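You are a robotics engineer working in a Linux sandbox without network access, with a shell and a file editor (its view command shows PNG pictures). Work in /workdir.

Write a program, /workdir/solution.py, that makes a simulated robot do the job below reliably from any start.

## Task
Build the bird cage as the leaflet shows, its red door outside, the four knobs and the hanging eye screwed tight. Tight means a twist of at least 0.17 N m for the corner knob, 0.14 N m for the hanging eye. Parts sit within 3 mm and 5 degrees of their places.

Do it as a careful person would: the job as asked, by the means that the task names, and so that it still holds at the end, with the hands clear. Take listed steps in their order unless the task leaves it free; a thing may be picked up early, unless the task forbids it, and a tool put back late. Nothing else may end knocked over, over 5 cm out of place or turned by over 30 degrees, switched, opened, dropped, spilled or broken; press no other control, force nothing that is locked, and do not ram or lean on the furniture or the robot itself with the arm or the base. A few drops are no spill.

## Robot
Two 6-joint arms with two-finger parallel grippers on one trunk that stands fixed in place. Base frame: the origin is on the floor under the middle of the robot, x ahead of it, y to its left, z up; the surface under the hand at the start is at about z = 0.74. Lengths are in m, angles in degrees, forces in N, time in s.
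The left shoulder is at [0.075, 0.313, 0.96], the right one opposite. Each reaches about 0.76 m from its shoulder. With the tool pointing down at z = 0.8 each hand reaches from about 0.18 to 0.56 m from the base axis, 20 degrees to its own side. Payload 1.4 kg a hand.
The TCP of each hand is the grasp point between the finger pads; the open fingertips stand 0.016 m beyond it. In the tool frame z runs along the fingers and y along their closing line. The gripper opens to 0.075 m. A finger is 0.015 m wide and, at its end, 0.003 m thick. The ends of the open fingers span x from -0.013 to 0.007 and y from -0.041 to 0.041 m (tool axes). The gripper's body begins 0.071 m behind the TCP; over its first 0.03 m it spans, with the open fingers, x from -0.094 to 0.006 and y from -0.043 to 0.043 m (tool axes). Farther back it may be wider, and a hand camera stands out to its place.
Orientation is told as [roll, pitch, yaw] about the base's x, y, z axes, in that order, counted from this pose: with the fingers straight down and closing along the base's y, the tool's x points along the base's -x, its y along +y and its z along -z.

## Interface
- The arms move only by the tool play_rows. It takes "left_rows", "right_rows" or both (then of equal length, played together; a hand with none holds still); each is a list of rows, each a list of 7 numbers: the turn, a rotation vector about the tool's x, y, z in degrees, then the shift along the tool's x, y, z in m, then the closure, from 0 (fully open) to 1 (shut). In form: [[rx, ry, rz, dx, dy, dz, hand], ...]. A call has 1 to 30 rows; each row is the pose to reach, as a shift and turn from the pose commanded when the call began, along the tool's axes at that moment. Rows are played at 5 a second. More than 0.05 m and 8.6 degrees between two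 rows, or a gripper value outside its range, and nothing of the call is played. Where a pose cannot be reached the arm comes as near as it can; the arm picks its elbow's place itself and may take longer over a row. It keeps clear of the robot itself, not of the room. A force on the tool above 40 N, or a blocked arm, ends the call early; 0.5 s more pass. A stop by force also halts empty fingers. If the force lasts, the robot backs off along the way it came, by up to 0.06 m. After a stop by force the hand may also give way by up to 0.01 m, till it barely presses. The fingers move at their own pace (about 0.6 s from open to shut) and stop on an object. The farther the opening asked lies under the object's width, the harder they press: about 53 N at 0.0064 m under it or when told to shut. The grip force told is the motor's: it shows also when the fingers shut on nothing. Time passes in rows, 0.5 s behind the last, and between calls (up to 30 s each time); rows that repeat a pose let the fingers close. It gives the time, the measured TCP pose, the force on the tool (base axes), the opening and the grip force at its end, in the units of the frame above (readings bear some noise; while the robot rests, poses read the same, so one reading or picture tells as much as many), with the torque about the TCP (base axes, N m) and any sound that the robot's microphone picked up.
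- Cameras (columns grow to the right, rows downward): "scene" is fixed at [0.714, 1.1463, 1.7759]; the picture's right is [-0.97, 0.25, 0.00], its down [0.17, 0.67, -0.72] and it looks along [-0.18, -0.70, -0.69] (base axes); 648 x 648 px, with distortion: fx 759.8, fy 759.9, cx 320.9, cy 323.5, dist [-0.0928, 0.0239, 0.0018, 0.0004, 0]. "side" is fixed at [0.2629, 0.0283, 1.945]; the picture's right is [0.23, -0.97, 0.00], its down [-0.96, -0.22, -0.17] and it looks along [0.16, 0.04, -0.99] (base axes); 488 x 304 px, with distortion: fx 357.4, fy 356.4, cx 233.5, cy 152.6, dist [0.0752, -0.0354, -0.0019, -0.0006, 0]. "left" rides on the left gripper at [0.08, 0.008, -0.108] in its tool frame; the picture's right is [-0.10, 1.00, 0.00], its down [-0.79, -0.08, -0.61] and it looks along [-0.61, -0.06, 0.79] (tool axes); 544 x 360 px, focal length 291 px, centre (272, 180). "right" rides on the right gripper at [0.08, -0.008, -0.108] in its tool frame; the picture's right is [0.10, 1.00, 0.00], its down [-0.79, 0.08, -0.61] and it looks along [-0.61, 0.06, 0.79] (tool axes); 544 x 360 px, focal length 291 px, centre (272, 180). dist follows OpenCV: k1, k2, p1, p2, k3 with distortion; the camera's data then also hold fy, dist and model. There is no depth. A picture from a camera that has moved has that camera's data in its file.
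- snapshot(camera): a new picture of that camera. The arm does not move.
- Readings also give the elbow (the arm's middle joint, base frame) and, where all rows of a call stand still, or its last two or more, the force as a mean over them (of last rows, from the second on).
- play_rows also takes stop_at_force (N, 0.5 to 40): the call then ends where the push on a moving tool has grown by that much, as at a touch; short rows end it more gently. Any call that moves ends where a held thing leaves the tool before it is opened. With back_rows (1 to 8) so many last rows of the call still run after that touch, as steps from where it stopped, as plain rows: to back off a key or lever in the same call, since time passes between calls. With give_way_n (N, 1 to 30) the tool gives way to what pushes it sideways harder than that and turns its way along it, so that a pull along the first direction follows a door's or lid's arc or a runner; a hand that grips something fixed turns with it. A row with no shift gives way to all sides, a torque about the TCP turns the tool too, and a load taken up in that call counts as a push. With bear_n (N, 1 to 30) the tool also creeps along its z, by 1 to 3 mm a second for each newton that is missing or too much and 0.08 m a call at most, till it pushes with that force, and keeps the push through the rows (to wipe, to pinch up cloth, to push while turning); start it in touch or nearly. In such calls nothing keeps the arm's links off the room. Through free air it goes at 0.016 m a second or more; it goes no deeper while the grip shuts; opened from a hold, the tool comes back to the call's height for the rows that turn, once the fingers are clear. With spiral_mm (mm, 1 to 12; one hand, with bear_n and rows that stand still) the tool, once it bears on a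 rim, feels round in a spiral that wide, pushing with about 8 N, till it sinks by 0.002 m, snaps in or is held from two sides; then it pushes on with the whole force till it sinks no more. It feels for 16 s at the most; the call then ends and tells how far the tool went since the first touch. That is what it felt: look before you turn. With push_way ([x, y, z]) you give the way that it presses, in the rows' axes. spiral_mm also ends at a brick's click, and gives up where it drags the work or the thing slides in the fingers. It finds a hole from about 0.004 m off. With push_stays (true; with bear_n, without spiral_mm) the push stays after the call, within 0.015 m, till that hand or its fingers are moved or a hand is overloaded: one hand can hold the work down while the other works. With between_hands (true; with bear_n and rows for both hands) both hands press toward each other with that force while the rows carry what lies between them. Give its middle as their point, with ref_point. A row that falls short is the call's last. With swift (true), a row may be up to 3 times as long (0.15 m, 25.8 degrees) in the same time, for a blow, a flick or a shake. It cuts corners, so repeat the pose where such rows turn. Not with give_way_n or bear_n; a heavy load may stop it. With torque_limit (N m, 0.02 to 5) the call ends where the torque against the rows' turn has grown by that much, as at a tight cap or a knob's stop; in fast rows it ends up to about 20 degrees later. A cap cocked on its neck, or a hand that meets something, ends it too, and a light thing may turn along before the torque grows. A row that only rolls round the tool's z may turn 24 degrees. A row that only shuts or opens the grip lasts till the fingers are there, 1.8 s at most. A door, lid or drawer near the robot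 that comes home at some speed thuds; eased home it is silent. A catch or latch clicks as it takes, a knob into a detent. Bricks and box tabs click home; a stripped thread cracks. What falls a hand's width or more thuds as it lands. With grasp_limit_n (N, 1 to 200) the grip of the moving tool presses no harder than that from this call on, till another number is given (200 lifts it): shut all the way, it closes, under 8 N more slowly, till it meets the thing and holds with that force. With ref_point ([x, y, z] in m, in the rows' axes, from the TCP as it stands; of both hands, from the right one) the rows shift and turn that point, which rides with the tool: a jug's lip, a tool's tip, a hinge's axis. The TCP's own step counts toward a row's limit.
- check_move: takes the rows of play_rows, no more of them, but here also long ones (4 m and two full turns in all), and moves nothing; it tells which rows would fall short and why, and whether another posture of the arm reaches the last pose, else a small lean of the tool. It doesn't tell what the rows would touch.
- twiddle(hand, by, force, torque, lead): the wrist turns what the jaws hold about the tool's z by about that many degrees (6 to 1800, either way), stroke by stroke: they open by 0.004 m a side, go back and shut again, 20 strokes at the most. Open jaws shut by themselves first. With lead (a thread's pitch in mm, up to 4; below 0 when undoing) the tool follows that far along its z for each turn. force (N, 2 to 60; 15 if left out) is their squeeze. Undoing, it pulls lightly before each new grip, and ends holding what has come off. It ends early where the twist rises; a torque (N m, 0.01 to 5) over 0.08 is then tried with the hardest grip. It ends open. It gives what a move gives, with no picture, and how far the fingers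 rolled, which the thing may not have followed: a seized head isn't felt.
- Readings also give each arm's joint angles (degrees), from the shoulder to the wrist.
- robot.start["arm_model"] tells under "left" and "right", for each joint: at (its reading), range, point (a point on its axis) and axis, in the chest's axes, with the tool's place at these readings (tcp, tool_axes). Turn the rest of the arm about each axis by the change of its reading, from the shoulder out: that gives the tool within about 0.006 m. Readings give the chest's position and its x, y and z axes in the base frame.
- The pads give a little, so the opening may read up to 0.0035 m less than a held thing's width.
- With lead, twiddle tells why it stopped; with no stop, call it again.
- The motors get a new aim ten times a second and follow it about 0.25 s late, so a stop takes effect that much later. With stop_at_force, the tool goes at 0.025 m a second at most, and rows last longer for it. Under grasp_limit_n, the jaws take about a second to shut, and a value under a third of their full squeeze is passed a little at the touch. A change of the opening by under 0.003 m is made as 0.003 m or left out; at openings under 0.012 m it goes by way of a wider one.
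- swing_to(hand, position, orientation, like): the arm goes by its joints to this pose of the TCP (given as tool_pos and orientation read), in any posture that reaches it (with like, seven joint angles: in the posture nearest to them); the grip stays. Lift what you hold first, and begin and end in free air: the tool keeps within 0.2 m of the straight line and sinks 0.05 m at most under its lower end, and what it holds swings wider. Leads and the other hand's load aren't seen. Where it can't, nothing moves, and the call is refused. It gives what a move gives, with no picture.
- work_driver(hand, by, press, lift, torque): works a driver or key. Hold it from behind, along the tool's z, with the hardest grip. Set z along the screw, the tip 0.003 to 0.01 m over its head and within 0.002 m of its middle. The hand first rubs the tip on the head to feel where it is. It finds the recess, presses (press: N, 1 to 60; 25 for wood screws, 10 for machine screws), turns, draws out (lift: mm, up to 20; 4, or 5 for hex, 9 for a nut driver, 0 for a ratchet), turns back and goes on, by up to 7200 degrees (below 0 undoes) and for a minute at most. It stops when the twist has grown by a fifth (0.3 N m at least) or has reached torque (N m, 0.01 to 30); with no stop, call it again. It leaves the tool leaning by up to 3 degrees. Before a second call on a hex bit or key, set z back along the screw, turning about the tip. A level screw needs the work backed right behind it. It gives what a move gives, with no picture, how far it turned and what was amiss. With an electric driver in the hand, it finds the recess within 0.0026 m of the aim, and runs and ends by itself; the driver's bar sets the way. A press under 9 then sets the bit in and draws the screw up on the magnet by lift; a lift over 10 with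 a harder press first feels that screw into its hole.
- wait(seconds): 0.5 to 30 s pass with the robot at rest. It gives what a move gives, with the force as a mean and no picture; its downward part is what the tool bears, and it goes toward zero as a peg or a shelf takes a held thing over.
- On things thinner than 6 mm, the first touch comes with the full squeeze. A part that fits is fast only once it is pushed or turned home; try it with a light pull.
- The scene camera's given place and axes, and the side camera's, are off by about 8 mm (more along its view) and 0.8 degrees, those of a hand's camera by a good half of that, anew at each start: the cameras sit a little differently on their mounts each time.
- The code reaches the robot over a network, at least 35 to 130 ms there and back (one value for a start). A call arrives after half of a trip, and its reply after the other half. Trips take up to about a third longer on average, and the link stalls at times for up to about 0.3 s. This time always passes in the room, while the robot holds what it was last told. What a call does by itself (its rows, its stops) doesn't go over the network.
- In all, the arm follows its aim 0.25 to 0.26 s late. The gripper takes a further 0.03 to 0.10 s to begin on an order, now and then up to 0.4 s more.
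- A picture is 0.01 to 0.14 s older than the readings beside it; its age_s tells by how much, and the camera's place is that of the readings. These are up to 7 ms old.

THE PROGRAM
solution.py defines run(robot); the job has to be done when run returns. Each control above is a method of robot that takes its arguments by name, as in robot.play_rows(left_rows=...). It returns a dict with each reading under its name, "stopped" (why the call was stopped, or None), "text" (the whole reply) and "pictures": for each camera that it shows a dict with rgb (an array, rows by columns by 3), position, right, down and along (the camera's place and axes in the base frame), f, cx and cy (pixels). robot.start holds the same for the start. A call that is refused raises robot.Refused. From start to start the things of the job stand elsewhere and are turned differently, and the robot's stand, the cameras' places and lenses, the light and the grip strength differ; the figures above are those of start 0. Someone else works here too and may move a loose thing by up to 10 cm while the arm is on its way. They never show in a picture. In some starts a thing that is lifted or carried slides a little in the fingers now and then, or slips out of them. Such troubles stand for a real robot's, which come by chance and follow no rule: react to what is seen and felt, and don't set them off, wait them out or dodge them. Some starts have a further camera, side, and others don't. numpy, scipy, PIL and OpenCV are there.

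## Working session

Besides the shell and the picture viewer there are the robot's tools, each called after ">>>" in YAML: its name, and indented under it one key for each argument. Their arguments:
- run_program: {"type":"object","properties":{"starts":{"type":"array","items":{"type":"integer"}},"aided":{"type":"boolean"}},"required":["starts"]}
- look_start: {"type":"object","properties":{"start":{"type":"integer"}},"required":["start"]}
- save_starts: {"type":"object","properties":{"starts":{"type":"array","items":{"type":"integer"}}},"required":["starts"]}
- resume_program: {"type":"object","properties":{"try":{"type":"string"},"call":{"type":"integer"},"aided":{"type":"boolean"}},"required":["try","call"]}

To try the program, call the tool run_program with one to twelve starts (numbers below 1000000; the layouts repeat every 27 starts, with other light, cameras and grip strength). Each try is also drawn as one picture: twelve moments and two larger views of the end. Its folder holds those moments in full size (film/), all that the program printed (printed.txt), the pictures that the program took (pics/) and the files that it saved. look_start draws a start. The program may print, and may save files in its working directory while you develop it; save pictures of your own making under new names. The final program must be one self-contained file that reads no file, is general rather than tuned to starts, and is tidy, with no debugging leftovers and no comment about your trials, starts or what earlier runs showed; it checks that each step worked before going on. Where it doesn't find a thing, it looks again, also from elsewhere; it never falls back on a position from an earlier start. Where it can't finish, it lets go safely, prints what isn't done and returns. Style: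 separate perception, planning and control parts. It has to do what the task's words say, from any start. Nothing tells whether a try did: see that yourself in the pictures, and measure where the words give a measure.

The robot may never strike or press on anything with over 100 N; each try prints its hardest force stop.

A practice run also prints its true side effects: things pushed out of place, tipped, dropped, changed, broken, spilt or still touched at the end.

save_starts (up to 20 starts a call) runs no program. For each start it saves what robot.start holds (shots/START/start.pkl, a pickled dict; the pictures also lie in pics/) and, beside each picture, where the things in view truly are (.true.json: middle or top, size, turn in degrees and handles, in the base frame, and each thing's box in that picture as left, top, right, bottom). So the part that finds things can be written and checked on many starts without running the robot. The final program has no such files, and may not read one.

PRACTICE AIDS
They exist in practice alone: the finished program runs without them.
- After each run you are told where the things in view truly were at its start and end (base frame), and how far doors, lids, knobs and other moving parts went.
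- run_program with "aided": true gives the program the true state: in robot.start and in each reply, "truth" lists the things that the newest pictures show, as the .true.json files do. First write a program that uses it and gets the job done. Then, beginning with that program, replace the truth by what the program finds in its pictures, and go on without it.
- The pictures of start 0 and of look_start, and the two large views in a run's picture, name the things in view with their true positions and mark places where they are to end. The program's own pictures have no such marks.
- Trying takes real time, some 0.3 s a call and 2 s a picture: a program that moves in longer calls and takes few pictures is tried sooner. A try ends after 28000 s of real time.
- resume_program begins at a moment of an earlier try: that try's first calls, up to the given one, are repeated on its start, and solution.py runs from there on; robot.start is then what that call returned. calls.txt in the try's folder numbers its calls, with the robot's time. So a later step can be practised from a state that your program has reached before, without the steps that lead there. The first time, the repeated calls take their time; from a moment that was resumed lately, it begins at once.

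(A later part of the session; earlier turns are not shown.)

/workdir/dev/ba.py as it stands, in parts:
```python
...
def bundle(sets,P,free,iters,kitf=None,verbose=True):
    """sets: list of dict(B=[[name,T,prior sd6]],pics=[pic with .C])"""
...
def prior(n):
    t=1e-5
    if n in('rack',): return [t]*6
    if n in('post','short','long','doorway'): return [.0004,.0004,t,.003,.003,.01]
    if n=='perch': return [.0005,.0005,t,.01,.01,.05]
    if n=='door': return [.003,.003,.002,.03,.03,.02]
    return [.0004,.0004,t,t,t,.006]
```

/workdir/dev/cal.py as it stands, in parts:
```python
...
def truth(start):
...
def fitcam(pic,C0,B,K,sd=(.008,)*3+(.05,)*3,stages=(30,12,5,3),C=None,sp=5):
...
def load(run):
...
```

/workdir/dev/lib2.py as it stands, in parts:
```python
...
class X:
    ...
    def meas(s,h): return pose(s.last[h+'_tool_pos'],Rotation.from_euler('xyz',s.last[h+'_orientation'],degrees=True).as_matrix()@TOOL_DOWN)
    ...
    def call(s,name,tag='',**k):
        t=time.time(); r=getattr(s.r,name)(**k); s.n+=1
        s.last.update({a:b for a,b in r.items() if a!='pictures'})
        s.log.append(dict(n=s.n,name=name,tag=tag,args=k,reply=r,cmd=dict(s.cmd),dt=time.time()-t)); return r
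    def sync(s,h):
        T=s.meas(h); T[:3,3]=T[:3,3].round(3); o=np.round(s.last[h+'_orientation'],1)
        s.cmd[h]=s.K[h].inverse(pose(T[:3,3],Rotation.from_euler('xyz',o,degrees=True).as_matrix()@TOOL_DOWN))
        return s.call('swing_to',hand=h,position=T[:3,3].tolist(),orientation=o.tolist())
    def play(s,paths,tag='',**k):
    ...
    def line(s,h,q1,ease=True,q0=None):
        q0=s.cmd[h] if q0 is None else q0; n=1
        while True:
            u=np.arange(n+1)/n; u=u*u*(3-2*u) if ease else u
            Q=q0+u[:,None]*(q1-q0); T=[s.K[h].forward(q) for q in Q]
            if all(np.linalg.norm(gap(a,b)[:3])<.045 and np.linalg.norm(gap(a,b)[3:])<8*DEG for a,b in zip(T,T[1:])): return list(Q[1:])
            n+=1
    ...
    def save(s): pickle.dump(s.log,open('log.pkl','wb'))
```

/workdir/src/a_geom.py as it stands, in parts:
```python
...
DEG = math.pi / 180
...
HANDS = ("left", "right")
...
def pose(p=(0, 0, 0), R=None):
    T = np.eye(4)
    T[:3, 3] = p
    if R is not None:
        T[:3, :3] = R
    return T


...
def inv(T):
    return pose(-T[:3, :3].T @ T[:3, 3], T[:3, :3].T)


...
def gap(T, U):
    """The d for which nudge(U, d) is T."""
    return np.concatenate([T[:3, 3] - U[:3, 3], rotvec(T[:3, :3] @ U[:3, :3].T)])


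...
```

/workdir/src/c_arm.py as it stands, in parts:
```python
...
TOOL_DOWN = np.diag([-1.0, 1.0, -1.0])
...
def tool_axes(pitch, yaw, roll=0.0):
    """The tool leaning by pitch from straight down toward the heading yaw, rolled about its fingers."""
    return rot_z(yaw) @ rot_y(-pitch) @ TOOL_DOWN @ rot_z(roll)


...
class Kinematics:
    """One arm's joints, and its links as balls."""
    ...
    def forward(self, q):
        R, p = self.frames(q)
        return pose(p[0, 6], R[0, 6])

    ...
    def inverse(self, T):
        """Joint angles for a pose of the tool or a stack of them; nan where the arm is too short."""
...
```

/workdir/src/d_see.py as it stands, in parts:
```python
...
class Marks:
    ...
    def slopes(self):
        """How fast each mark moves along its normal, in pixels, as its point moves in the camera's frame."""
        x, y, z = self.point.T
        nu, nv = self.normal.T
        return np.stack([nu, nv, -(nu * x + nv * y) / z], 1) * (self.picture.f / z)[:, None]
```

```bash
cd /workdir; cat runs/008_start1/printed.txt
```

```text
rep 4.2 [-1.1  3.5  6.5] [ 0.55 -0.74  0.08] [-0.42 -0.59 -0.62  0.61  0.13 -0.6 ]
rep 6.5 [-1.   2.7  1.8] [ 0.33 -0.33  0.23] [-0.32 -0.42  0.11  0.02  0.16 -0.28]
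rep 8.5 [-2.4  2.   0.5] [ 0.43 -0.26  0.4 ] [-0.12 -0.76  0.7  -0.23  0.48 -0.07]
rep 10.5 [-0.9  0.6  6.8] [ 0.65 -0.67  0.35] [ 0.25 -0.63 -0.66  0.55  0.84  0.05]
rep 12.5 [2.3 1.6 6.9] [ 0.29 -0.64  0.4 ] [-0.04  0.11 -1.37  0.56  0.41  0.11]
rep 14.5 [-0.8  3.1  3.3] [ 0.46 -0.17  0.19] [-0.32 -0.19 -0.56  0.65  0.25 -0.41]
hold 16.1 [-0.8  3.   3. ] [ 0.5  -0.08  0.19] [-0.28 -0.12 -0.6   0.72  0.3  -0.41]
hold 17.8 [-0.9  3.   2.9] [ 0.5  -0.08  0.19] [-0.28 -0.14 -0.56  0.7   0.3  -0.41]
hold 19.4 [-0.9  2.9  2.8] [ 0.5  -0.08  0.19] [-0.27 -0.15 -0.53  0.67  0.32 -0.4 ]
hold 21.0 [-0.6  2.7  2.8] [ 0.5  -0.08  0.19] [-0.22 -0.09 -0.58  0.66  0.34 -0.37]
step 21.8 [-0.69  2.56  2.45] [ 0.44 -0.18  0.09] [-0.26 -0.19 -0.35  0.45  0.19 -0.43]
step 22.6 [-0.39  2.51  2.81] [ 0.4  -0.41  0.05] [-0.28 -0.29 -0.21  0.19  0.11 -0.44]
step 23.4 [-0.58  3.17  2.76] [ 0.2  -0.46  0.2 ] [-0.47 -0.39 -0.06  0.06 -0.06 -0.32]
step 24.2 [-1.17  1.23  2.41] [ 0.21 -0.38  0.09] [-0.14 -0.49  0.09  0.05  0.09 -0.16]
step 25.2 [-1.16  1.58  2.37] [ 0.14 -0.49 -0.02] [-0.27 -0.55  0.21 -0.07 -0.12 -0.29]
step 26.0 [-1.05  1.74  2.52] [ 0.17 -0.52 -0.06] [-0.29 -0.54  0.18 -0.07 -0.14 -0.36]
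step 26.8 [-0.84  1.4   2.67] [ 0.17 -0.65 -0.1 ] [-0.24 -0.6   0.27 -0.23 -0.13 -0.34]
step 27.6 [-1.42  1.96 -0.47] [ 0.07 -0.   -0.18] [-0.39 -0.23  0.3   0.07 -0.33 -0.5 ]
step 28.4 [-1.51  2.12 -0.12] [ 0.07 -0.13 -0.32] [-0.46 -0.32  0.36  0.01 -0.47 -0.66]
step 29.3 [-1.29  0.48  0.23] [-0.   -0.24 -0.43] [-0.22 -0.37  0.4  -0.12 -0.44 -0.5 ]
step 30.1 [-1.38  0.84  0.39] [-0.07 -0.13 -0.21] [-0.26 -0.33  0.29  0.   -0.37 -0.31]
step 30.9 [-1.46  1.3   0.64] [-0.11 -0.36 -0.24] [-0.38 -0.51  0.52 -0.24 -0.51 -0.4 ]
step 31.7 [-1.54  1.76  0.89] [-0.11 -0.48 -0.28] [-0.48 -0.61  0.62 -0.34 -0.61 -0.5 ]
step 32.5 [-1.62  1.62  1.05] [-0.15 -0.5  -0.29] [-0.48 -0.63  0.62 -0.33 -0.64 -0.47]
step 33.4 [-1.5   1.18  0.5 ] [ 0.25 -0.34 -0.05] [-0.14 -0.56  0.57 -0.28  0.05 -0.3 ]
step 34.2 [-1.58  1.64  0.85] [ 0.24 -0.47 -0.09] [-0.24 -0.66  0.64 -0.36 -0.05 -0.4 ]
step 35.1 [-1.76  1.51  0.4 ] [ 0.24 -0.38 -0.1 ] [-0.22 -0.64  0.69 -0.34 -0.05 -0.39]
step 35.9 [-0.54  1.87  0.46] [ 0.23 -0.51 -0.14] [-0.28 -0.47  0.57 -0.5  -0.12 -0.46]
step 36.7 [-1.01  2.63  0.41] [ 0.08 -0.38  0.12] [-0.43 -0.49  0.56 -0.37 -0.16 -0.28]
step 37.5 [-0.89  2.39  0.86] [ 0.11 -0.41  0.08] [-0.38 -0.48  0.46 -0.32 -0.13 -0.29]
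step 38.3 [-0.96  2.16  2.31] [-0.01 -0.4   0.01] [-0.41 -0.44  0.09  0.03 -0.28 -0.3 ]
step 39.1 [-1.03  1.92  2.46] [-0.01 -0.53 -0.13] [-0.41 -0.54  0.21 -0.09 -0.38 -0.4 ]
step 39.9 [-0.8   1.99  2.42] [ 0.01 -0.56 -0.17] [-0.42 -0.51  0.2  -0.13 -0.39 -0.45]
step 40.7 [-0.87  2.45  2.77] [-0.03 -0.78 -0.2 ] [-0.53 -0.69  0.41 -0.36 -0.53 -0.54]
step 41.5 [-2.24  1.81  1.32] [-0.24 -0.1   0.05] [-0.45 -0.51  0.27  0.18 -0.44 -0.16]
step 42.3 [-2.31  2.28  1.57] [-0.25 -0.23  0.02] [-0.55 -0.61  0.37  0.08 -0.54 -0.26]
step 43.1 [-1.78  2.05  0.52] [-0.3  -0.24 -0.09] [-0.55 -0.51  0.53 -0.16 -0.65 -0.31]
step 44.0 [-1.85  1.31  0.97] [-0.31 -0.37 -0.13] [-0.44 -0.63  0.61 -0.27 -0.61 -0.24]
step 44.8 [-1.21  0.78  1.23] [-0.1  -0.04 -0.3 ] [-0.26 -0.2  -0.07  0.33 -0.43 -0.38]
step 45.6 [-1.28  1.24  1.48] [-0.11 -0.17 -0.33] [-0.36 -0.3   0.03  0.23 -0.53 -0.48]
back 46.4 [-1.21  0.78  1.33] [-0.1  -0.04 -0.3 ] [-0.26 -0.19 -0.1   0.36 -0.43 -0.38]
back 47.2 [-1.15  0.51  1.17] [-0.08  0.09 -0.26] [-0.2  -0.09 -0.23  0.49 -0.35 -0.31]
back 48.1 [-0.98  0.35  1.02] [-0.1   0.12 -0.12] [-0.14 -0.05 -0.23  0.45 -0.24 -0.15]
back 49.0 [ 0.79 -0.02  1.57] [-0.08 -0.18 -0.15] [-0.06  0.08 -0.35  0.12 -0.2  -0.11]
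back 49.8 [ 0.86 -0.49  1.22] [-0.04  0.04 -0.11] [ 0.05  0.26 -0.56  0.35 -0.06 -0.02]
back 50.6 [ 0.93 -0.95  0.97] [-0.03  0.17 -0.07] [ 0.15  0.36 -0.66  0.45  0.04  0.08]
back 51.4 [ 0.9  -0.71  0.72] [-0.02  0.29  0.06] [ 0.15  0.44 -0.73  0.55  0.13  0.17]
back 52.2 [ 1.67 -0.68  0.06] [-0.    0.21  0.17] [ 0.18  0.49 -0.6   0.24  0.23  0.27]
back 53.0 [ 1.74 -0.84 -0.19] [0.   0.34 0.21] [ 0.23  0.6  -0.71  0.35  0.3   0.33]
back 53.9 [ 1.91 -1.31 -0.44] [0.08 0.44 0.21] [ 0.35  0.71 -0.81  0.44  0.44  0.38]
back 54.7 [ 1.79 -1.27 -1.09] [0.09 0.57 0.35] [ 0.38  0.75 -0.76  0.44  0.56  0.5 ]
back 55.5 [ 1.96 -1.23 -1.04] [-0.11  0.55  0.05] [ 0.22  0.83 -0.84  0.49  0.12  0.27]
back 56.3 [ 2.14 -0.39 -1.2 ] [-0.1   0.68  0.19] [ 0.11  0.96 -1.    0.64  0.15  0.28]
back 57.1 [ 0.32 -1.06 -0.55] [-0.05  0.48  0.26] [ 0.25  0.38 -0.46  0.44  0.31  0.42]
back 57.9 [ 0.3  -0.62 -1.1 ] [-0.05  0.61  0.3 ] [ 0.18  0.48 -0.49  0.52  0.31  0.39]
back 58.7 [ 0.38 -0.58 -1.25] [0.03 0.71 0.41] [ 0.24  0.56 -0.59  0.62  0.48  0.46]
slow 60.4 [ 2.49 -0.78 -1.92] [-0.04  0.65  0.03] [ 0.19  1.   -0.86  0.46  0.15  0.17]
slow 62.0 [ 1.63 -1.47 -1.39] [0.04 0.63 0.3 ] [ 0.41  0.74 -0.7   0.45  0.54  0.49]
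slow 63.6 [ 1.29 -1.76 -2.65] [-0.2   0.63  0.19] [ 0.32  0.64 -0.29  0.14  0.23  0.5 ]
slow 65.2 [ 1.18 -0.63 -2.62] [0.08 0.86 0.3 ] [ 0.29  0.8  -0.61  0.54  0.52  0.34]
slow 66.8 [ 1.2  -0.69 -1.89] [-0.19  0.65  0.25] [ 0.16  0.67 -0.5   0.37  0.2   0.41]
slow 68.4 [ 1.24 -0.64 -2.37] [-0.01  0.91  0.2 ] [ 0.25  0.87 -0.75  0.69  0.38  0.28]
slow 70.0 [ 1.71  0.52 -1.84] [-0.11  0.52  0.15] [-0.03  0.73 -0.52  0.28  0.05  0.12]
slow 71.6 [ 0.7  -1.31 -1.61] [-0.    0.69  0.1 ] [ 0.34  0.58 -0.53  0.54  0.37  0.27]
slow 73.2 [ 0.51  0.27 -1.69] [-0.32  0.6   0.26] [-0.07  0.51 -0.36  0.38 -0.03  0.31]
slow 74.8 [ 1.15 -1.14 -1.76] [-0.13  0.72  0.37] [ 0.35  0.64 -0.53  0.43  0.5   0.55]
```

```bash
cd /workdir/dev; cat > e7.py <<'EOF'
def run(robot):
    x=X(robot); np.set_printoptions(precision=2,suppress=True,linewidth=200); h='left'; K=x.K[h]
    x.sync(h)
    T0=pose([.45,.3,1.05],tool_axes(45*DEG,-20*DEG)); T1=pose([.42,.33,1.08],tool_axes(40*DEG,-10*DEG,.1)); q0,q1=K.inverse(T0),K.inverse(T1)
    print((q0-q1)/DEG)
    def swing(q):
        T=K.forward(q); x.cmd[h]=q
        x.call('swing_to',hand=h,position=T[:3,3].tolist(),orientation=Rotation.from_matrix(T[:3,:3]@TOOL_DOWN).as_euler('xyz',degrees=True).tolist())
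    def err(): 
        g=gap(x.meas(h),K.forward(x.cmd[h])); return np.r_[g[:3]*1e3,g[3:]/DEG,(K.inverse(x.meas(h))-x.cmd[h])/DEG]
    def stat(t,f,n=8):
        E=[]
        for i in range(n):
            x.play({h:x.line(h,q1)}); t0=x.last['clock']; f(); E.append(err())
        print(t,round(x.last['clock']-t0,1),'\n  mean',np.mean(E,0),'\n  std ',np.std(E,0))
    lin=lambda n:[q1+(q0-q1)*k/n for k in range(1,n+1)]
    stat('fast',lambda:x.play({h:lin(2)}))
    stat('fast+hold',lambda:x.play({h:lin(2)+[q0]*4}))
    stat('slow',lambda:x.play({h:lin(20)}))
    stat('expo',lambda:x.play({h:[q0+(q1-q0)*.6**k for k in range(1,14)]+[q0]}))
    stat('force',lambda:x.play({h:lin(2)},stop_at_force=35))
    stat('swing',lambda:swing(q0))
    for i in range(24): swing(x.cmd[h]+np.array([1,1,-1,1,1,1])*.1*DEG); print('sw',x.last['clock'],err())
    for i in range(12): x.play({h:[x.cmd[h]+np.array([1,1,-1,1,1,1])*.001*DEG]}); print('tiny',x.last['clock'],err())
    x.save()
EOF
cat ../src/a_geom.py ../src/b_shape.py ../src/c_arm.py lib2.py e7.py > ../solution.py
```

```text
(no output)
```

>>> run_program:
  starts: [1]

```text
start 1: the program ran to its end; ended at 196 s after 133 calls; force stops 0; side effects: none; picture: runs/009_start1/film.png
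truly, at the start (base frame, m): cage base middle [0.571, 0.163, 0.838], turned 8.0 degrees; cage floor insert middle [0.392, -0.127, 0.753], turned -89.0 degrees; short cage panel middle [0.45, 0.38, 0.823], turned -90.0 degrees; short cage panel middle [0.51, 0.38, 0.823], turned -90.0 degrees; doorway cage panel middle [0.565, 0.38, 0.823], turned -90.0 degrees; long cage panel middle [0.63, 0.38, 0.823], turned -90.0 degrees; cage door middle [0.338, 0.601, 0.745], turned -67.0 degrees; corner post middle [0.38, 0.465, 0.828], turned -90.0 degrees; corner post middle [0.38, 0.408, 0.828], turned -90.0 degrees; corner post middle [0.38, 0.351, 0.828], turned -90.0 degrees; corner post middle [0.38, 0.294, 0.828], turned -90.0 degrees; perch middle [0.43, 0.528, 0.787], turned -90.0 degrees; seed cup middle [0.424, -0.267, 0.755], turned 47.0 degrees; perch middle [0.51, 0.528, 0.787], turned -90.0 degrees; seed cup middle [0.572, -0.37, 0.755], turned -11.0 degrees; cage roof middle [0.579, -0.153, 0.771], turned -84.0 degrees
truly, at the end (base frame, m): cage base middle [0.571, 0.163, 0.838], turned 8.0 degrees; cage floor insert middle [0.392, -0.127, 0.753], turned -89.0 degrees; short cage panel middle [0.45, 0.38, 0.823], turned -90.0 degrees; short cage panel middle [0.51, 0.38, 0.823], turned -90.0 degrees; doorway cage panel middle [0.565, 0.38, 0.823], turned -90.0 degrees; long cage panel middle [0.63, 0.38, 0.823], turned -90.0 degrees; cage door middle [0.338, 0.601, 0.745], turned -67.0 degrees; corner post middle [0.38, 0.465, 0.828], turned -90.0 degrees; corner post middle [0.38, 0.408, 0.828], turned -90.0 degrees; corner post middle [0.38, 0.351, 0.828], turned -90.0 degrees; corner post middle [0.38, 0.294, 0.828], turned -90.0 degrees; perch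 middle [0.43, 0.528, 0.787], turned -90.0 degrees; seed cup middle [0.424, -0.267, 0.755], turned 47.0 degrees; perch middle [0.51, 0.528, 0.787], turned -90.0 degrees; seed cup middle [0.572, -0.37, 0.755], turned -11.0 degrees; cage roof middle [0.579, -0.153, 0.771], turned -84.0 degrees
4  1.3   2.07  0.31 -0.7  -0.36 -0.23 -0.68  0.47 -0.34 -0.2  -0.63]
sw 173.5 [-1.92  0.46  0.23  0.07 -0.   -0.08 -0.1  -0.38  0.3   0.13 -0.07 -0.19]
sw 174.3 [-1.91  0.92  0.28  0.07 -0.13 -0.12 -0.2  -0.47  0.43 -0.02 -0.17 -0.29]
sw 175.1 [-1.99  0.18  0.43  0.07 -0.26 -0.16 -0.08 -0.6   0.6  -0.2  -0.12 -0.22]
sw 175.9 [-1.98  0.64  0.39  0.1  -0.3  -0.2  -0.16 -0.61  0.63 -0.23 -0.18 -0.33]
sw 176.8 [-1.36  0.2  -0.56 -0.04 -0.17  0.06 -0.07 -0.45  0.66 -0.38 -0.05  0.03]
sw 177.6 [-1.34  0.66 -0.21 -0.05 -0.3   0.02 -0.17 -0.53  0.71 -0.46 -0.15 -0.07]
sw 178.4 [-1.52  1.42  0.05 -0.05 -0.21  0.01 -0.31 -0.47  0.55 -0.24 -0.25 -0.19]
sw 179.2 [-1.7   0.78  0.5  -0.13 -0.32 -0.19 -0.28 -0.56  0.59 -0.26 -0.42 -0.28]
sw 180.0 [-1.68  1.24  0.75 -0.13 -0.45 -0.23 -0.38 -0.64  0.67 -0.36 -0.52 -0.37]
sw 180.8 [-1.66  1.01  0.8  -0.14 -0.57 -0.27 -0.35 -0.74  0.82 -0.54 -0.54 -0.37]
sw 181.6 [-1.54  0.87 -0.34  0.16 -0.28 -0.07 -0.13 -0.54  0.72 -0.4  -0.02 -0.25]
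sw 182.4 [-1.61  1.33  0.01  0.15 -0.4  -0.11 -0.23 -0.64  0.8  -0.47 -0.12 -0.35]
sw 183.2 [-1.19  1.29  0.36  0.14 -0.32 -0.12 -0.22 -0.47  0.51 -0.27 -0.12 -0.35]
sw 184.0 [-1.36  1.26  0.21  0.06 -0.42 -0.22 -0.28 -0.58  0.7  -0.44 -0.29 -0.42]
sw 184.8 [-1.43  1.72  0.56  0.05 -0.55 -0.26 -0.38 -0.67  0.78 -0.51 -0.39 -0.52]
sw 185.7 [-1.    0.59  0.22 -0.07 -0.32 -0.   -0.16 -0.47  0.58 -0.41 -0.17 -0.07]
sw 186.4 [-1.07  1.15  0.67 -0.07 -0.45 -0.04 -0.27 -0.56  0.63 -0.46 -0.28 -0.18]
tiny 187.3 [-0.97  1.15  0.67 -0.07 -0.45 -0.04 -0.27 -0.54  0.61 -0.46 -0.28 -0.18]
tiny 188.1 [-0.98  1.16  0.77 -0.07 -0.45 -0.04 -0.28 -0.54  0.58 -0.44 -0.28 -0.19]
tiny 188.9 [-0.98  1.06  0.78 -0.07 -0.45 -0.04 -0.26 -0.54  0.59 -0.44 -0.27 -0.17]
tiny 189.8 [-0.88  1.07  0.88 -0.07 -0.45 -0.04 -0.26 -0.52  0.54 -0.42 -0.27 -0.17]
tiny 190.6 [-0.88  1.07  0.88 -0.07 -0.46 -0.04 -0.26 -0.52  0.54 -0.42 -0.27 -0.17]
tiny 191.5 [-0.88  1.08  0.88 -0.07 -0.46 -0.04 -0.26 -0.52  0.54 -0.42 -0.27 -0.17]
tiny 192.3 [-0.78  0.98  0.99 -0.08 -0.46 -0.14 -0.27 -0.48  0.48 -0.38 -0.34 -0.26]
tiny 193.1 [-0.78  0.99  0.99 -0.08 -0.46 -0.14 -0.27 -0.48  0.48 -0.38 -0.34 -0.26]
tiny 193.9 [-0.78  0.99  0.99 -0.08 -0.46 -0.14 -0.27 -0.49  0.48 -0.38 -0.34 -0.26]
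tiny 194.7 [-0.98  1.1   0.89 -0.08 -0.46 -0.14 -0.29 -0.53  0.54 -0.4  -0.35 -0.28]
tiny 195.5 [-0.88  1.    0.9  -0.11 -0.56 -0.14 -0.29 -0.59  0.66 -0.55 -0.38 -0.25]
tiny 196.3 [-0.88  1.01  0.9  -0.11 -0.56 -0.14 -0.29 -0.59  0.66 -0.55 -0.38 -0.25]
```

```bash
cd /workdir; head -22 runs/009_start1/printed.txt; ls runs/009_start1; head -c 1500 runs/009_start1/calls.txt
```

```text
[  2.15   1.97   7.36 -12.75  -6.48   0.79]
fast 1.1 
  mean [-1.79  2.18  5.    0.41 -0.58  0.34 -0.18 -0.74 -0.19  0.35  0.36 -0.13] 
  std  [1.21 0.88 0.93 0.08 0.08 0.08 0.2  0.29 0.38 0.21 0.21 0.14]
fast+hold 1.8 
  mean [-2.4   2.33  4.52  0.34 -0.51  0.3  -0.26 -0.81 -0.04  0.36  0.24 -0.17] 
  std  [0.82 1.59 1.01 0.16 0.18 0.08 0.36 0.16 0.24 0.31 0.34 0.19]
slow 4.6 
  mean [-2.19  1.31  3.06  0.38 -0.3   0.35 -0.02 -0.68  0.07  0.28  0.48  0.  ] 
  std  [0.46 0.64 0.73 0.12 0.06 0.09 0.09 0.12 0.19 0.18 0.16 0.09]
expo 3.4 
  mean [-2.65  1.1   2.15  0.32 -0.2   0.32 -0.02 -0.72  0.27  0.22  0.42  0.02] 
  std  [0.43 0.69 0.99 0.13 0.15 0.06 0.13 0.11 0.17 0.16 0.18 0.14]
force 2.7 
  mean [-3.65  1.46  3.25  0.49 -0.42  0.35 -0.03 -1.08  0.46  0.19  0.54 -0.06] 
  std  [0.9  1.01 0.97 0.06 0.16 0.07 0.21 0.2  0.32 0.29 0.18 0.14]
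swing 0.8 
  mean [-0.24  2.56  5.41  0.48 -0.6   0.38 -0.18 -0.42 -0.58  0.39  0.45 -0.14] 
  std  [0.31 0.24 0.56 0.13 0.09 0.09 0.07 0.08 0.16 0.18 0.15 0.09]
sw 167.8 [-0.59  2.26  5.25  0.49 -0.63  0.1  -0.19 -0.48 -0.49  0.4   0.26 -0.38]
sw 168.7 [-0.79  2.71  5.11  0.5  -0.76  0.06 -0.3  -0.61 -0.26  0.21  0.15 -0.48]
sw 169.5 [-0.98  2.07  4.46  0.47 -0.77 -0.05 -0.22 -0.68 -0.04  0.05  0.11 -0.49]
calls.txt
film
film.png
log.pkl
pics
printed.txt
solution.py
1 0.8 s swing_to
2 3.4 s play_rows
3 4.4 s play_rows
4 5.4 s play_rows
5 6.5 s play_rows
6 7.5 s play_rows
7 8.5 s play_rows
8 9.5 s play_rows
9 10.5 s play_rows
10 11.5 s play_rows
11 12.5 s play_rows
12 13.5 s play_rows
13 14.5 s play_rows
14 15.5 s play_rows
15 16.5 s play_rows
16 17.5 s play_rows
17 18.6 s play_rows
18 19.7 s play_rows
19 21.5 s play_rows
20 22.5 s play_rows
21 24.3 s play_rows
22 25.4 s play_rows
23 27.2 s play_rows
24 28.2 s play_rows
25 30.0 s play_rows
26 31.0 s play_rows
27 32.8 s play_rows
28 33.8 s play_rows
29 35.6 s play_rows
30 36.7 s play_rows
31 38.5 s play_rows
32 39.5 s play_rows
33 41.3 s play_rows
34 42.3 s play_rows
35 46.9 s play_rows
36 47.9 s play_rows
37 52.5 s play_rows
38 53.6 s play_rows
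39 58.2 s play_rows
40 59.2 s play_rows
41 63.8 s play_rows
42 64.8 s play_rows
43 69.4 s play_rows
44 70.5 s play_rows
45 75.1 s play_rows
46 76.1 s play_rows
47 80.7 s play_rows
48 81.7 s play_rows
49 86.3 s play_rows
50 87.3 s play_rows
51 90.7 s play_rows
52 91.7 s play_rows
53 95.1 s play_rows
54 96.1 s play_rows
55 99.5 s play_rows
56 100.6 s play_rows
57 104.0 s play_rows
58 105.0 s play_rows
59 108.4 s play_rows
60 109.4 s play_rows
61 112.8 s play_rows
62 114.0 s play_rows
63 117.5 s play_rows
64 118.5 s play_rows
65 121.9 s play_rows
66 122.9 s play_rows
67 125.6 s play_rows
68 126.6 s play_rows
69 129.2 s play_rows
70 130.3 s play_rows
71 133.0 s play_rows
72 134.0 s play_rows
73 136.7 s play_rows
74 137.9 s play_rows
75 140.6 s play_row
```

```bash
cd /workdir/dev; cat > am1.py <<'EOF'
from ba import *
np.set_printoptions(precision=2,suppress=True,linewidth=200)
sets,P=pickle.load(open('../tmp/sets3.pkl','rb'))[:2]
print({k:round(float(v),1) for k,v in P.items()})
K=kit(P); out={}
def meas(r,h): return pose(r[h+'_tool_pos'],Rotation.from_euler('xyz',r[h+'_orientation'],degrees=True).as_matrix()@TOOL_DOWN)
for s in map(int,sys.argv[1:]):
    pics=load(f'007_start{s}'); B=[b for b in truth(s) if b[0]!='door']; good=[]; E={}
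    for n,p in pics.items():
        if p.hand not in HANDS: continue
        p.tool=meas(p.read,p.hand); p.given=p.tool@Kinematics(p.hand).mount
        C0=p.given@E.get(p.hand,np.eye(4))
        C,M,w,r=fitcam(p,p.given,B,K,C=C0,stages=(30,12,5,3)); p.C=C; p.n=n
        if w.mean()>.3 and len(w)>150: good.append(p); E[p.hand]=inv(p.given)@C
        else: print(s,n,'bad',w.mean(),len(w))
    S=dict(B=[[n,T,prior(n)] for n,T in B],pics=good)
    bundle([S],P,[],[(3,.7),(3,.5)],verbose=True)
    res=[]
    for p in good:
        M=p.M; g=M.slopes()@p.C[:3,:3].T; J=-np.hstack([g,np.cross(M.point@p.C[:3,:3].T,g)])
        res.append(dict(n=p.n,hand=p.hand,tool=p.tool,C=p.C,H=J.T@(J*p.w[:,None]),tag=p.tag,w=p.w.mean()))
    pickle.dump(res,open(f'../tmp/am{s}.pkl','wb')); print(s,len(res))
EOF
export OMP_NUM_THREADS=1 OPENBLAS_NUM_THREADS=1; (python3 am1.py 1 3 > ../tmp/o1.txt 2>&1 &  python3 am1.py 2 >../tmp/o2.txt 2>&1; wait); cat ../tmp/o1.txt ../tmp/o2.txt
```

```text
numpy/_core/fromnumeric.py:3860: RuntimeWarning: Mean of empty slice.
  return _methods._mean(a, axis=axis, dtype=dtype,
numpy/_core/_methods.py:144: RuntimeWarning: invalid value encountered in scalar divide
  ret = ret.dtype.type(ret / rcount)
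{'plate': 13.8, 'rim': 8.6, 'rim_in': 60.0, 'rim_w': 19.9, 'rim_l': 90.0, 'rod': 2.1, 'rodx': 100.0, 'rody': 70.0, 'tray_floor': 3.8, 'tray_wall': 3.1, 'tray_h': 15.6, 'sock_x': 28.0, 'sock_y': 22.1, 'sock_r': 9.3, 'sock_b': 6.4, 'ring_x': 60.0, 'ring_y': 31.2, 'ring_r': 19.7, 'ring_b': 17.1, 'ring_h': 11.4, 'stile': 8.2, 'top': 13.1, 'bot': 10.7, 'mid0': 74.6, 'mid1': 79.3, 'bar': 1.4, 'pitch_s': 12.0, 'pitch_l': 12.0, 'groove': 3.7, 'gdepth': 3.4, 'pbore': 2.6, 'perch_r': 4.7, 'perch_R': 6.0, 'cup_b': 14.0, 'roof_t': 7.1, 'roof_w': 27.0, 'ridge_l': 51.2, 'ridge_w': 7.6, 'ridge_z': 36.7, 'ridge_top': 52.5, 'stud': 2.4, 'hole': 2.9, 'bx0': -290.6, 'bx1': 29.9, 'by0': -110.3, 'by1': 185.8, 'hold_h': 39.8, 'hold_t': 6.8, 'hold_g': 3.7, 'hold_y0': 9.5, 'hold_y1': 2.0, 'ps_r': 12.2, 'ps_h': 16.3, 'dh_y0': 124.5, 'dh_y1': 157.7, 'dh_w': 6.8, 'dh_h': 18.0, 'dh_g': 1.5, 'dh_t': 7.2, 'tx0': -336.2, 'tx1': 355.3, 'ty0': -863.4, 'ty1': 346.3, 'knob_r': 11.0, 'knob_h': 16.0, 'neck_r': 5.0, 'neck_h': 21.0, 'ball_z': 24.0, 'ball_r': 5.0, 'nut_r': 10.0, 'nut_h': 12.0, 'ring_z': 26.0, 'eye_R': 14.0, 'eye_r': 2.2, 'door_t': 4.0, 'door_s': 8.0, 'door_b': 8.0, 'door_top': 16.0, 'handle_w': 7.0, 'handle_z0': 52.0, 'handle_z1': 66.0, 'door_p': 9.0, 'way_w': 20.0, 'way_g': 29.0, 'way_h': 75.0, 'guide_t': 10.0, 'guide_in': 22.0, 'dh_x': -3.2, 'dw': 8.0, 'bars': 1.0}
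1 6 bad 0.24305822474590238 1113
1 7 bad 0.17698019946904417 1256
1 9 bad 0.24669167261797956 1114
1 10 bad 0.18120205961469846 1216
1 12 bad 0.24924073887578768 1074
1 13 bad 0.1828432529780093 1244
1 18 bad 0.23874013653128442 1947
1 19 bad 0.18886249260586369 1194
1 21 bad 0.2848882627617068 1826
1 22 bad 0.15710735007019339 1478
1 25 bad 0.2265732466104101 1367
1 26 bad 0.190256942708492 1754
1 28 bad 0.23669555512392304 1443
1 29 bad 0.1809788175470053 1709
1 31 bad 0.23191462286363085 1534
1 32 bad 0.1893955473383112 1675
1 36 bad 0.20686699687354798 2181
1 37 bad 0.1508064261168668 1668
1 40 bad 0.2122157969366209 2075
1 41 bad 0.21522440437372667 935
1 43 bad 0.203159878609593 2062
1 44 bad 0.19806057618328923 1484
1 46 bad 0.2034628832159686 2173
1 47 bad 0.18871719409546583 1534
1 49 bad 0.0625345128567148 2154
1 50 bad 0.18800846279876268 1535
1 55 bad 0.21843804289035496 2094
1 56 bad 0.1614095508779935 1488
1 58 bad 0.03767644850256838 2165
1 59 bad 0.283191252230082 504
1 62 bad 0.2255097141574397 2120
1 63 bad 0.15194926285635238 1678
1 65 bad 0.22492491622633293 2041
1 66 bad 0.15449424518409602 1611
1 68 bad 0.2215113504787291 2129
1 69 bad 0.15446247020277865 1569
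1 73 bad 0.25185535480185123 961
1 74 bad 0.17559875212167733 1469
1 77 bad 0.23183634623423208 1424
1 78 bad 0.1487812790336594 1751
1 80 bad 0.27764050091090464 1714
1 81 bad 0.21786953499762543 2205
1 83 bad 0.2764275989923759 1724
1 84 bad 0.22171235116409677 2183
1 86 bad 0.27648710945133637 1781
1 87 bad 0.22350326848533164 2107
1 92 bad 0.1916030411448051 866
1 93 bad 0.20200790757481163 827
1 95 bad 0.21693623560656405 1868
1 96 bad 0.21405291352608255 872
1 99 bad 0.18498706372960325 1512
1 100 bad 0.1852368357411443 1259
1 102 bad 0.1869507411079775 1544
1 103 bad 0.18066190671057725 1314
1 105 bad 0.18251381926925317 1669
1 106 bad 0.18974504220122929 1253
1 110 bad 0.20299564203646736 2036
1 111 bad 0.16777742916031707 2020
1 114 bad 0.2657301088966311 631
1 115 bad 0.21162617401789946 593
1 117 bad 0.18299350884370366 1751
1 118 bad 0.21420110314170354 1105
1 120 bad 0.1804504698021177 1739
1 121 bad 0.22452601164234579 1065
1 123 bad 0.17481699164751532 1729
1 124 bad 0.22093547402644345 1065
1 129 bad 0.2275551307057894 2374
1 130 bad 0.24480280759951903 527
1 132 bad 0.20436662839252145 2351
1 133 bad 0.23659503412054284 551
1 136 bad 0.21517951256833584 2170
1 137 bad 0.17469792237604376 1496
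1 139 bad 0.22044179660778135 2129
1 140 bad 0.17150253968390664 1539
1 142 bad 0.22489980916643196 2144
1 143 bad 0.1624726203841092 1591
1 147 bad 0.25578511816718774 1941
1 148 bad 0.1703649543974582 1668
1 151 bad 0.28918434156120926 1818
1 152 bad 0.2313889420878051 384
1 154 bad 0.1844674036435924 1847
1 155 bad 0.182332914980265 1580
1 157 bad 0.18304767450328435 1862
1 158 bad 0.19383766066537017 1575
1 160 bad 0.18616493376114807 1875
1 161 bad 0.1835609142853446 1521
1 166 bad 0.23506383726331162 827
1 167 bad 0.1835604244059721 760
1 169 bad 0.22006577824757367 679
1 170 bad 0.2517907885774715 878
1 173 bad 0.21687145422476622 2085
1 174 bad 0.17557065573990935 1706
1 176 bad 0.2252140622530233 2059
1 177 bad 0.17608748932262475 1628
1 179 bad 0.22459751856166385 2039
1 180 bad 0.17746183407203217 1514
1 184 bad 0.19619422604457223 2157
1 185 bad 0.1729296844838988 1359
1 188 bad 0.2008855694415437 869
1 189 bad 0.188359514897799 1543
1 191 bad 0.2140962414944563 2137
1 192 bad 0.1903164583673911 1583
1 194 bad 0.22111333016728432 2200
1 195 bad 0.18203137269175637 1636
1 197 bad 0.22144023986413733 2106
1 198 bad 0.1858163073896948 1589
1 203 bad 0.18419468609758197 903
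1 204 bad 0.2839054883111695 490
1 207 bad 0.24736159323457754 1090
1 208 bad 0.15183608357397646 1941
1 211 bad 0.21833132802436456 1383
1 212 bad 0.187261841717385 1805
1 214 bad 0.2230332930563481 1489
1 215 bad 0.18752433035040814 1784
1 217 bad 0.22498535278794385 1414
1 218 bad 0.19083269634112227 1752
1 222 bad 0.25843603432513074 2100
1 223 bad 0.21475700718596177 777
1 226 bad 0.2600121389467161 2276
1 227 bad 0.15448698291399565 1460
it 0 nan
it 1 nan

1 0
3 6 bad 0.18684149048624538 2050
3 7 bad 0.17392273666014874 1280
3 9 bad 0.18054905349040845 1961
3 10 bad 0.17221670594428107 1268
3 12 bad 0.1916813877773531 1996
3 13 bad 0.17161272405212682 1224
3 18 bad 0.2249972168661477 1640
3 19 bad 0.17670542420587615 868
3 22 bad 0.24358387547950242 2044
3 23 bad 0.20061992558258226 1001
3 26 bad 0.23019865087326477 1494
3 27 bad 0.1750836172794517 1295
3 29 bad 0.22813086159122353 1532
3 30 bad 0.13574220302982537 1300
3 32 bad 0.2238774261035249 1513
3 33 bad 0.1507174232445148 1289
3 37 bad 0.2578722278254207 2268
3 38 bad 0.16667242329905516 973
3 41 bad 0.16827521686485994 2066
3 42 bad 0.17027081271818428 1426
3 44 bad 0.2111264956809889 2102
3 45 bad 0.23005957542638186 962
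3 47 bad 0.21629326825045952 2113
3 48 bad 0.23298157992284302 927
3 50 bad 0.20695968182207633 2141
3 51 bad 0.23241189413745775 941
3 56 bad 0.17852988418981114 2371
3 57 bad 0.15957912796800358 1406
3 59 bad 0.23731427794126236 1058
3 60 bad 0.21080099846022876 836
3 63 bad 0.201285220144949 1943
3 64 bad 0.160301844882384 1470
3 66 bad 0.20417384558446364 2014
3 67 bad 0.15671768543955278 1493
3 69 bad 0.20118721401122286 2060
3 70 bad 0.14594085202173238 1486
3 75 bad 0.23382713445974954 787
3 76 bad 0.22175306912066997 613
3 80 bad 0.25050611359281966 776
3 81 bad 0.22897833261544945 911
3 83 bad 0.17654375824960367 1701
3 84 bad 0.19295550397380992 676
3 86 bad 0.17453026199690932 1646
3 87 bad 0.1995759024900935 645
3 89 bad 0.17709285593492555 1653
3 90 bad 0.2120744570823635 677
3 95 bad 0.20637941747192043 2286
3 96 bad 0.15560521990342832 646
3 98 bad 0.21718065760274022 2248
3 99 bad 0.16314982839033468 1289
3 102 bad 0.24546237884837488 2411
3 103 bad 0.1331968682582181 834
3 105 bad 0.24024546207144015 2435
3 106 bad 0.14659609983542143 824
3 108 bad 0.24240756279406922 2387
3 109 bad 0.16231388892013254 791
3 113 bad 0.27946585674828595 1636
3 114 bad 0.13636059839568693 1127
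3 117 bad 0.20377907099797551 2219
3 118 bad 0.16248977145718047 592
3 120 bad 0.20942025261266553 2000
3 121 bad 0.16303421900662773 1373
3 123 bad 0.21223465180335258 1970
3 124 bad 0.12247601455284579 1391
3 126 bad 0.20926034294397228 2126
3 127 bad 0.14115051422609076 1354
3 132 bad 0.2275646933518966 973
3 133 bad 0.17542822842934672 831
3 135 bad 0.22570039105118916 2173
3 136 bad 0.20090855469530344 961
3 139 bad 0.19805548222862174 2015
3 140 bad 0.1910577556396773 850
3 142 bad 0.19688429647426237 2053
3 143 bad 0.18037853903202886 872
3 145 bad 0.2060949498950462 1954
3 146 bad 0.17193432643588977 899
3 150 bad 0.28111646883521274 781
3 151 bad 0.12657598189307467 981
3 154 bad 0.20658474880841668 1909
3 155 bad 0.18932838742753447 967
3 157 bad 0.20057432938520428 1977
3 158 bad 0.07545916802366748 1406
3 160 bad 0.1959137041560239 1955
3 161 bad 0.06533241894922794 1348
3 163 bad 0.20128514313751267 1984
3 164 bad 0.06964614930925013 1334
3 169 bad 0.19835947777788096 1783
3 170 bad 0.17651184637826986 1381
3 172 bad 0.22512488986739787 861
3 173 bad 0.1655017357446902 1254
3 176 bad 0.21233077012364762 707
3 177 bad 0.18446798014143773 1082
3 179 bad 0.19887699212949775 691
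3 180 bad 0.18620010391512257 1060
3 182 bad 0.21793654375432436 709
3 183 bad 0.19076730880836867 1072
3 187 bad 0.2564585942398058 672
3 188 bad 0.1832849206942139 1120
3 191 bad 0.24492850236789754 914
3 192 bad 0.18238419456337124 825
3 194 bad 0.18534196539002507 2043
3 195 bad 0.20072469633917359 829
3 197 bad 0.18052744848942487 2176
3 198 bad 0.19545235585934284 829
3 200 bad 0.1846332558527346 2127
3 201 bad 0.19956787961270023 815
3 206 bad 0.1702833543582933 1584
3 207 bad 0.1088098039696286 1321
3 209 bad 0.1751994840102685 1680
3 210 bad 0.1839594579101262 738
3 213 bad 0.1779658639463804 1927
3 214 bad 0.1536707771381715 1611
3 216 bad 0.17775728185683987 1947
3 217 bad 0.16307595867392144 1566
3 219 bad 0.17513352745645366 2082
3 220 bad 0.16106086367537145 1585
3 224 bad 0.2009472559746633 2116
3 225 bad 0.16522244226627145 1400
3 228 bad 0.2681505539125716 2241
3 229 bad 0.20776132473466688 1158
it 0 nan
it 1 nan

3 0
numpy/_core/fromnumeric.py:3860: RuntimeWarning: Mean of empty slice.
  return _methods._mean(a, axis=axis, dtype=dtype,
numpy/_core/_methods.py:144: RuntimeWarning: invalid value encountered in scalar divide
  ret = ret.dtype.type(ret / rcount)
{'plate': 13.8, 'rim': 8.6, 'rim_in': 60.0, 'rim_w': 19.9, 'rim_l': 90.0, 'rod': 2.1, 'rodx': 100.0, 'rody': 70.0, 'tray_floor': 3.8, 'tray_wall': 3.1, 'tray_h': 15.6, 'sock_x': 28.0, 'sock_y': 22.1, 'sock_r': 9.3, 'sock_b': 6.4, 'ring_x': 60.0, 'ring_y': 31.2, 'ring_r': 19.7, 'ring_b': 17.1, 'ring_h': 11.4, 'stile': 8.2, 'top': 13.1, 'bot': 10.7, 'mid0': 74.6, 'mid1': 79.3, 'bar': 1.4, 'pitch_s': 12.0, 'pitch_l': 12.0, 'groove': 3.7, 'gdepth': 3.4, 'pbore': 2.6, 'perch_r': 4.7, 'perch_R': 6.0, 'cup_b': 14.0, 'roof_t': 7.1, 'roof_w': 27.0, 'ridge_l': 51.2, 'ridge_w': 7.6, 'ridge_z': 36.7, 'ridge_top':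 52.5, 'stud': 2.4, 'hole': 2.9, 'bx0': -290.6, 'bx1': 29.9, 'by0': -110.3, 'by1': 185.8, 'hold_h': 39.8, 'hold_t': 6.8, 'hold_g': 3.7, 'hold_y0': 9.5, 'hold_y1': 2.0, 'ps_r': 12.2, 'ps_h': 16.3, 'dh_y0': 124.5, 'dh_y1': 157.7, 'dh_w': 6.8, 'dh_h': 18.0, 'dh_g': 1.5, 'dh_t': 7.2, 'tx0': -336.2, 'tx1': 355.3, 'ty0': -863.4, 'ty1': 346.3, 'knob_r': 11.0, 'knob_h': 16.0, 'neck_r': 5.0, 'neck_h': 21.0, 'ball_z': 24.0, 'ball_r': 5.0, 'nut_r': 10.0, 'nut_h': 12.0, 'ring_z': 26.0, 'eye_R': 14.0, 'eye_r': 2.2, 'door_t': 4.0, 'door_s': 8.0, 'door_b': 8.0, 'door_top': 16.0, 'handle_w': 7.0, 'handle_z0': 52.0, 'handle_z1': 66.0, 'door_p': 9.0, 'way_w': 20.0, 'way_g': 29.0, 'way_h': 75.0, 'guide_t': 10.0, 'guide_in': 22.0, 'dh_x': -3.2, 'dw': 8.0, 'bars': 1.0}
2 6 bad 0.21051091137656508 2080
2 7 bad 0.19979949892302257 1023
2 9 bad 0.19399693797441142 1962
2 10 bad 0.20278040011155724 995
2 12 bad 0.20446542217855918 1932
2 13 bad 0.18369487581030425 1008
2 18 bad 0.2661279048338038 2070
2 19 bad 0.22258903190886084 1841
2 21 bad 0.2447046769252957 2109
2 22 bad 0.18041355124257566 1309
2 25 bad 0.21179583194472404 2007
2 26 bad 0.17304731848170038 1637
2 28 bad 0.2256752189933253 1969
2 29 bad 0.17140972332167434 1603
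2 31 bad 0.21723427944296447 1926
2 32 bad 0.17009837838188366 1574
2 36 bad 0.2515511663443175 1386
2 37 bad 0.17940262682868433 1011
2 40 bad 0.24495948727805486 1936
2 41 bad 0.21118482281402948 1324
2 43 bad 0.2166292749368239 979
2 44 bad 0.20512196585281525 1064
2 46 bad 0.21187608611243466 995
2 47 bad 0.2073432215687553 1053
2 49 bad 0.2198452410896572 974
2 50 bad 0.2065084664444181 1055
2 56 bad 0.15744150926446396 1246
2 57 bad 0.1813500577398879 1360
2 59 bad 0.27410480829783695 1912
2 60 bad 0.20319514023979884 1038
2 63 bad 0.231989397377113 2078
2 64 bad 0.19966195501403328 1112
2 66 bad 0.23838832664071094 1946
2 67 bad 0.1971835956950854 1128
2 69 bad 0.2295254526713718 1934
2 70 bad 0.20087999536095846 1096
2 74 bad 0.18286856919466946 1124
2 75 bad 0.1744627535339909 1013
2 78 bad 0.23210657160863496 1522
2 79 bad 0.17306467096657 1513
2 81 bad 0.21532425530145236 2377
2 82 bad 0.2204874352536498 993
2 84 bad 0.22177439029273904 2425
2 85 bad 0.21691976269090638 913
2 87 bad 0.22783263094983153 2416
2 88 bad 0.22250485238793927 888
2 93 bad 0.16983226737722693 1373
2 94 bad 0.22132969948979245 807
2 96 bad 0.1438111615982197 1892
2 97 bad 0.20551536851812172 1985
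2 100 bad 0.25876981030970747 1720
2 101 bad 0.2183035091012245 1096
2 103 bad 0.2747400556234897 1664
2 104 bad 0.21749902143356367 1094
2 106 bad 0.2720824709053289 1660
2 107 bad 0.2037857690190066 1200
2 111 bad 0.2292132690836732 1905
2 112 bad 0.17578965437099864 1501
2 115 bad 0.20632585853476565 782
2 116 bad 0.14596512404245818 1397
2 118 bad 0.19092676012817938 2136
2 119 bad 0.18372946076029079 1190
2 121 bad 0.17582527976410503 2139
2 122 bad 0.19113801461117605 1170
2 124 bad 0.19241613958883905 2251
2 125 bad 0.19739456297799202 1141
2 130 bad 0.274061412059025 2027
2 131 bad 0.2094564785408233 1123
2 133 bad 0.2703078269417871 1711
2 134 bad 0.1560289042306562 1230
2 137 bad 0.24412314357735582 1749
2 138 bad 0.20309331210912354 1216
2 140 bad 0.2507330608631619 1657
2 141 bad 0.19593362388193186 1169
2 143 bad 0.24163135062026248 1734
2 144 bad 0.2043608783453735 1153
2 149 bad 0.22569475588694396 1680
2 150 bad 0.19232843727440985 1327
2 153 bad 0.23978194909391057 1605
2 154 bad 0.17564899649308108 1481
2 156 bad 0.18110775520946593 1685
2 157 bad 0.18873847040308137 1890
2 159 bad 0.173730220613521 1625
2 160 bad 0.19674757999083992 1903
2 162 bad 0.17249332192920375 1686
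2 163 bad 0.2007006898054998 1932
2 168 bad 0.23950045065978712 950
2 169 bad 0.20462058303283406 989
2 172 bad 0.24631720987697633 2117
2 173 bad 0.22153624994525545 743
2 176 bad 0.19436549180387547 1932
2 177 bad 0.17678561173984061 1099
2 179 bad 0.18797061687046124 1899
2 180 bad 0.17227094628921566 1044
2 182 bad 0.18871209029889444 1917
2 183 bad 0.18377606893843446 1028
2 187 bad 0.2152782379736923 1805
2 188 bad 0.22733985438277174 1008
2 191 bad 0.22379937705270522 2416
2 192 bad 0.23053464215061426 1866
2 194 bad 0.28299024693602115 2341
2 195 bad 0.20446909916483189 1509
2 197 bad 0.28868548613909656 2358
2 198 bad 0.20512045249715902 1586
2 200 bad 0.215687882236802 2325
2 201 bad 0.20051539473624355 1602
2 206 bad 0.24293601992836167 1595
2 207 bad 0.18570579204398352 1614
2 209 bad 0.2665143175666897 1957
2 210 bad 0.21498262793645795 1057
2 213 bad 0.2191142548143252 2426
2 214 bad 0.1899038883971069 2216
2 216 bad 0.21787379188085815 2388
2 217 bad 0.18610146128217175 2187
2 219 bad 0.2180095980673906 2336
2 220 bad 0.18300365941596178 2222
2 224 bad 0.2265033762884766 2200
2 225 bad 0.16261450286039678 1604
2 228 bad 0.21754457607366828 1996
2 229 bad 0.17494415262075433 1600
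it 0 nan
it 1 nan

2 0
```

```bash
cd /workdir/dev; sed -i 's/w.mean()>.3 and/w.mean()>.11 and/; s/^print({k.*$//' am1.py; sed -i "s/    res=\[\]/    res=[]; s==1 and mont([draw(p,p.M,2,p.w) for p in good[17:18]],1)/" am1.py; export OMP_NUM_THREADS=1 OPENBLAS_NUM_THREADS=1; (python3 am1.py 1 3 > ../tmp/o1.txt 2>&1 &  python3 am1.py 2 >../tmp/o2.txt 2>&1; wait); tail -n 12 ../tmp/o1.txt ../tmp/o2.txt
```

```text
==> ../tmp/o1.txt <==
it 1 0.183

1 109
3 38 bad 0.032859113530910214 1055
3 81 bad 0.10074260101733377 996
3 121 bad 0.05984053617965857 1371
3 170 bad 0.04262348214784446 1294
3 173 bad 0.03199497021424936 1481
it 0 0.207
it 1 0.18

3 115

==> ../tmp/o2.txt <==
it 0 0.223
it 1 0.194

2 120
```

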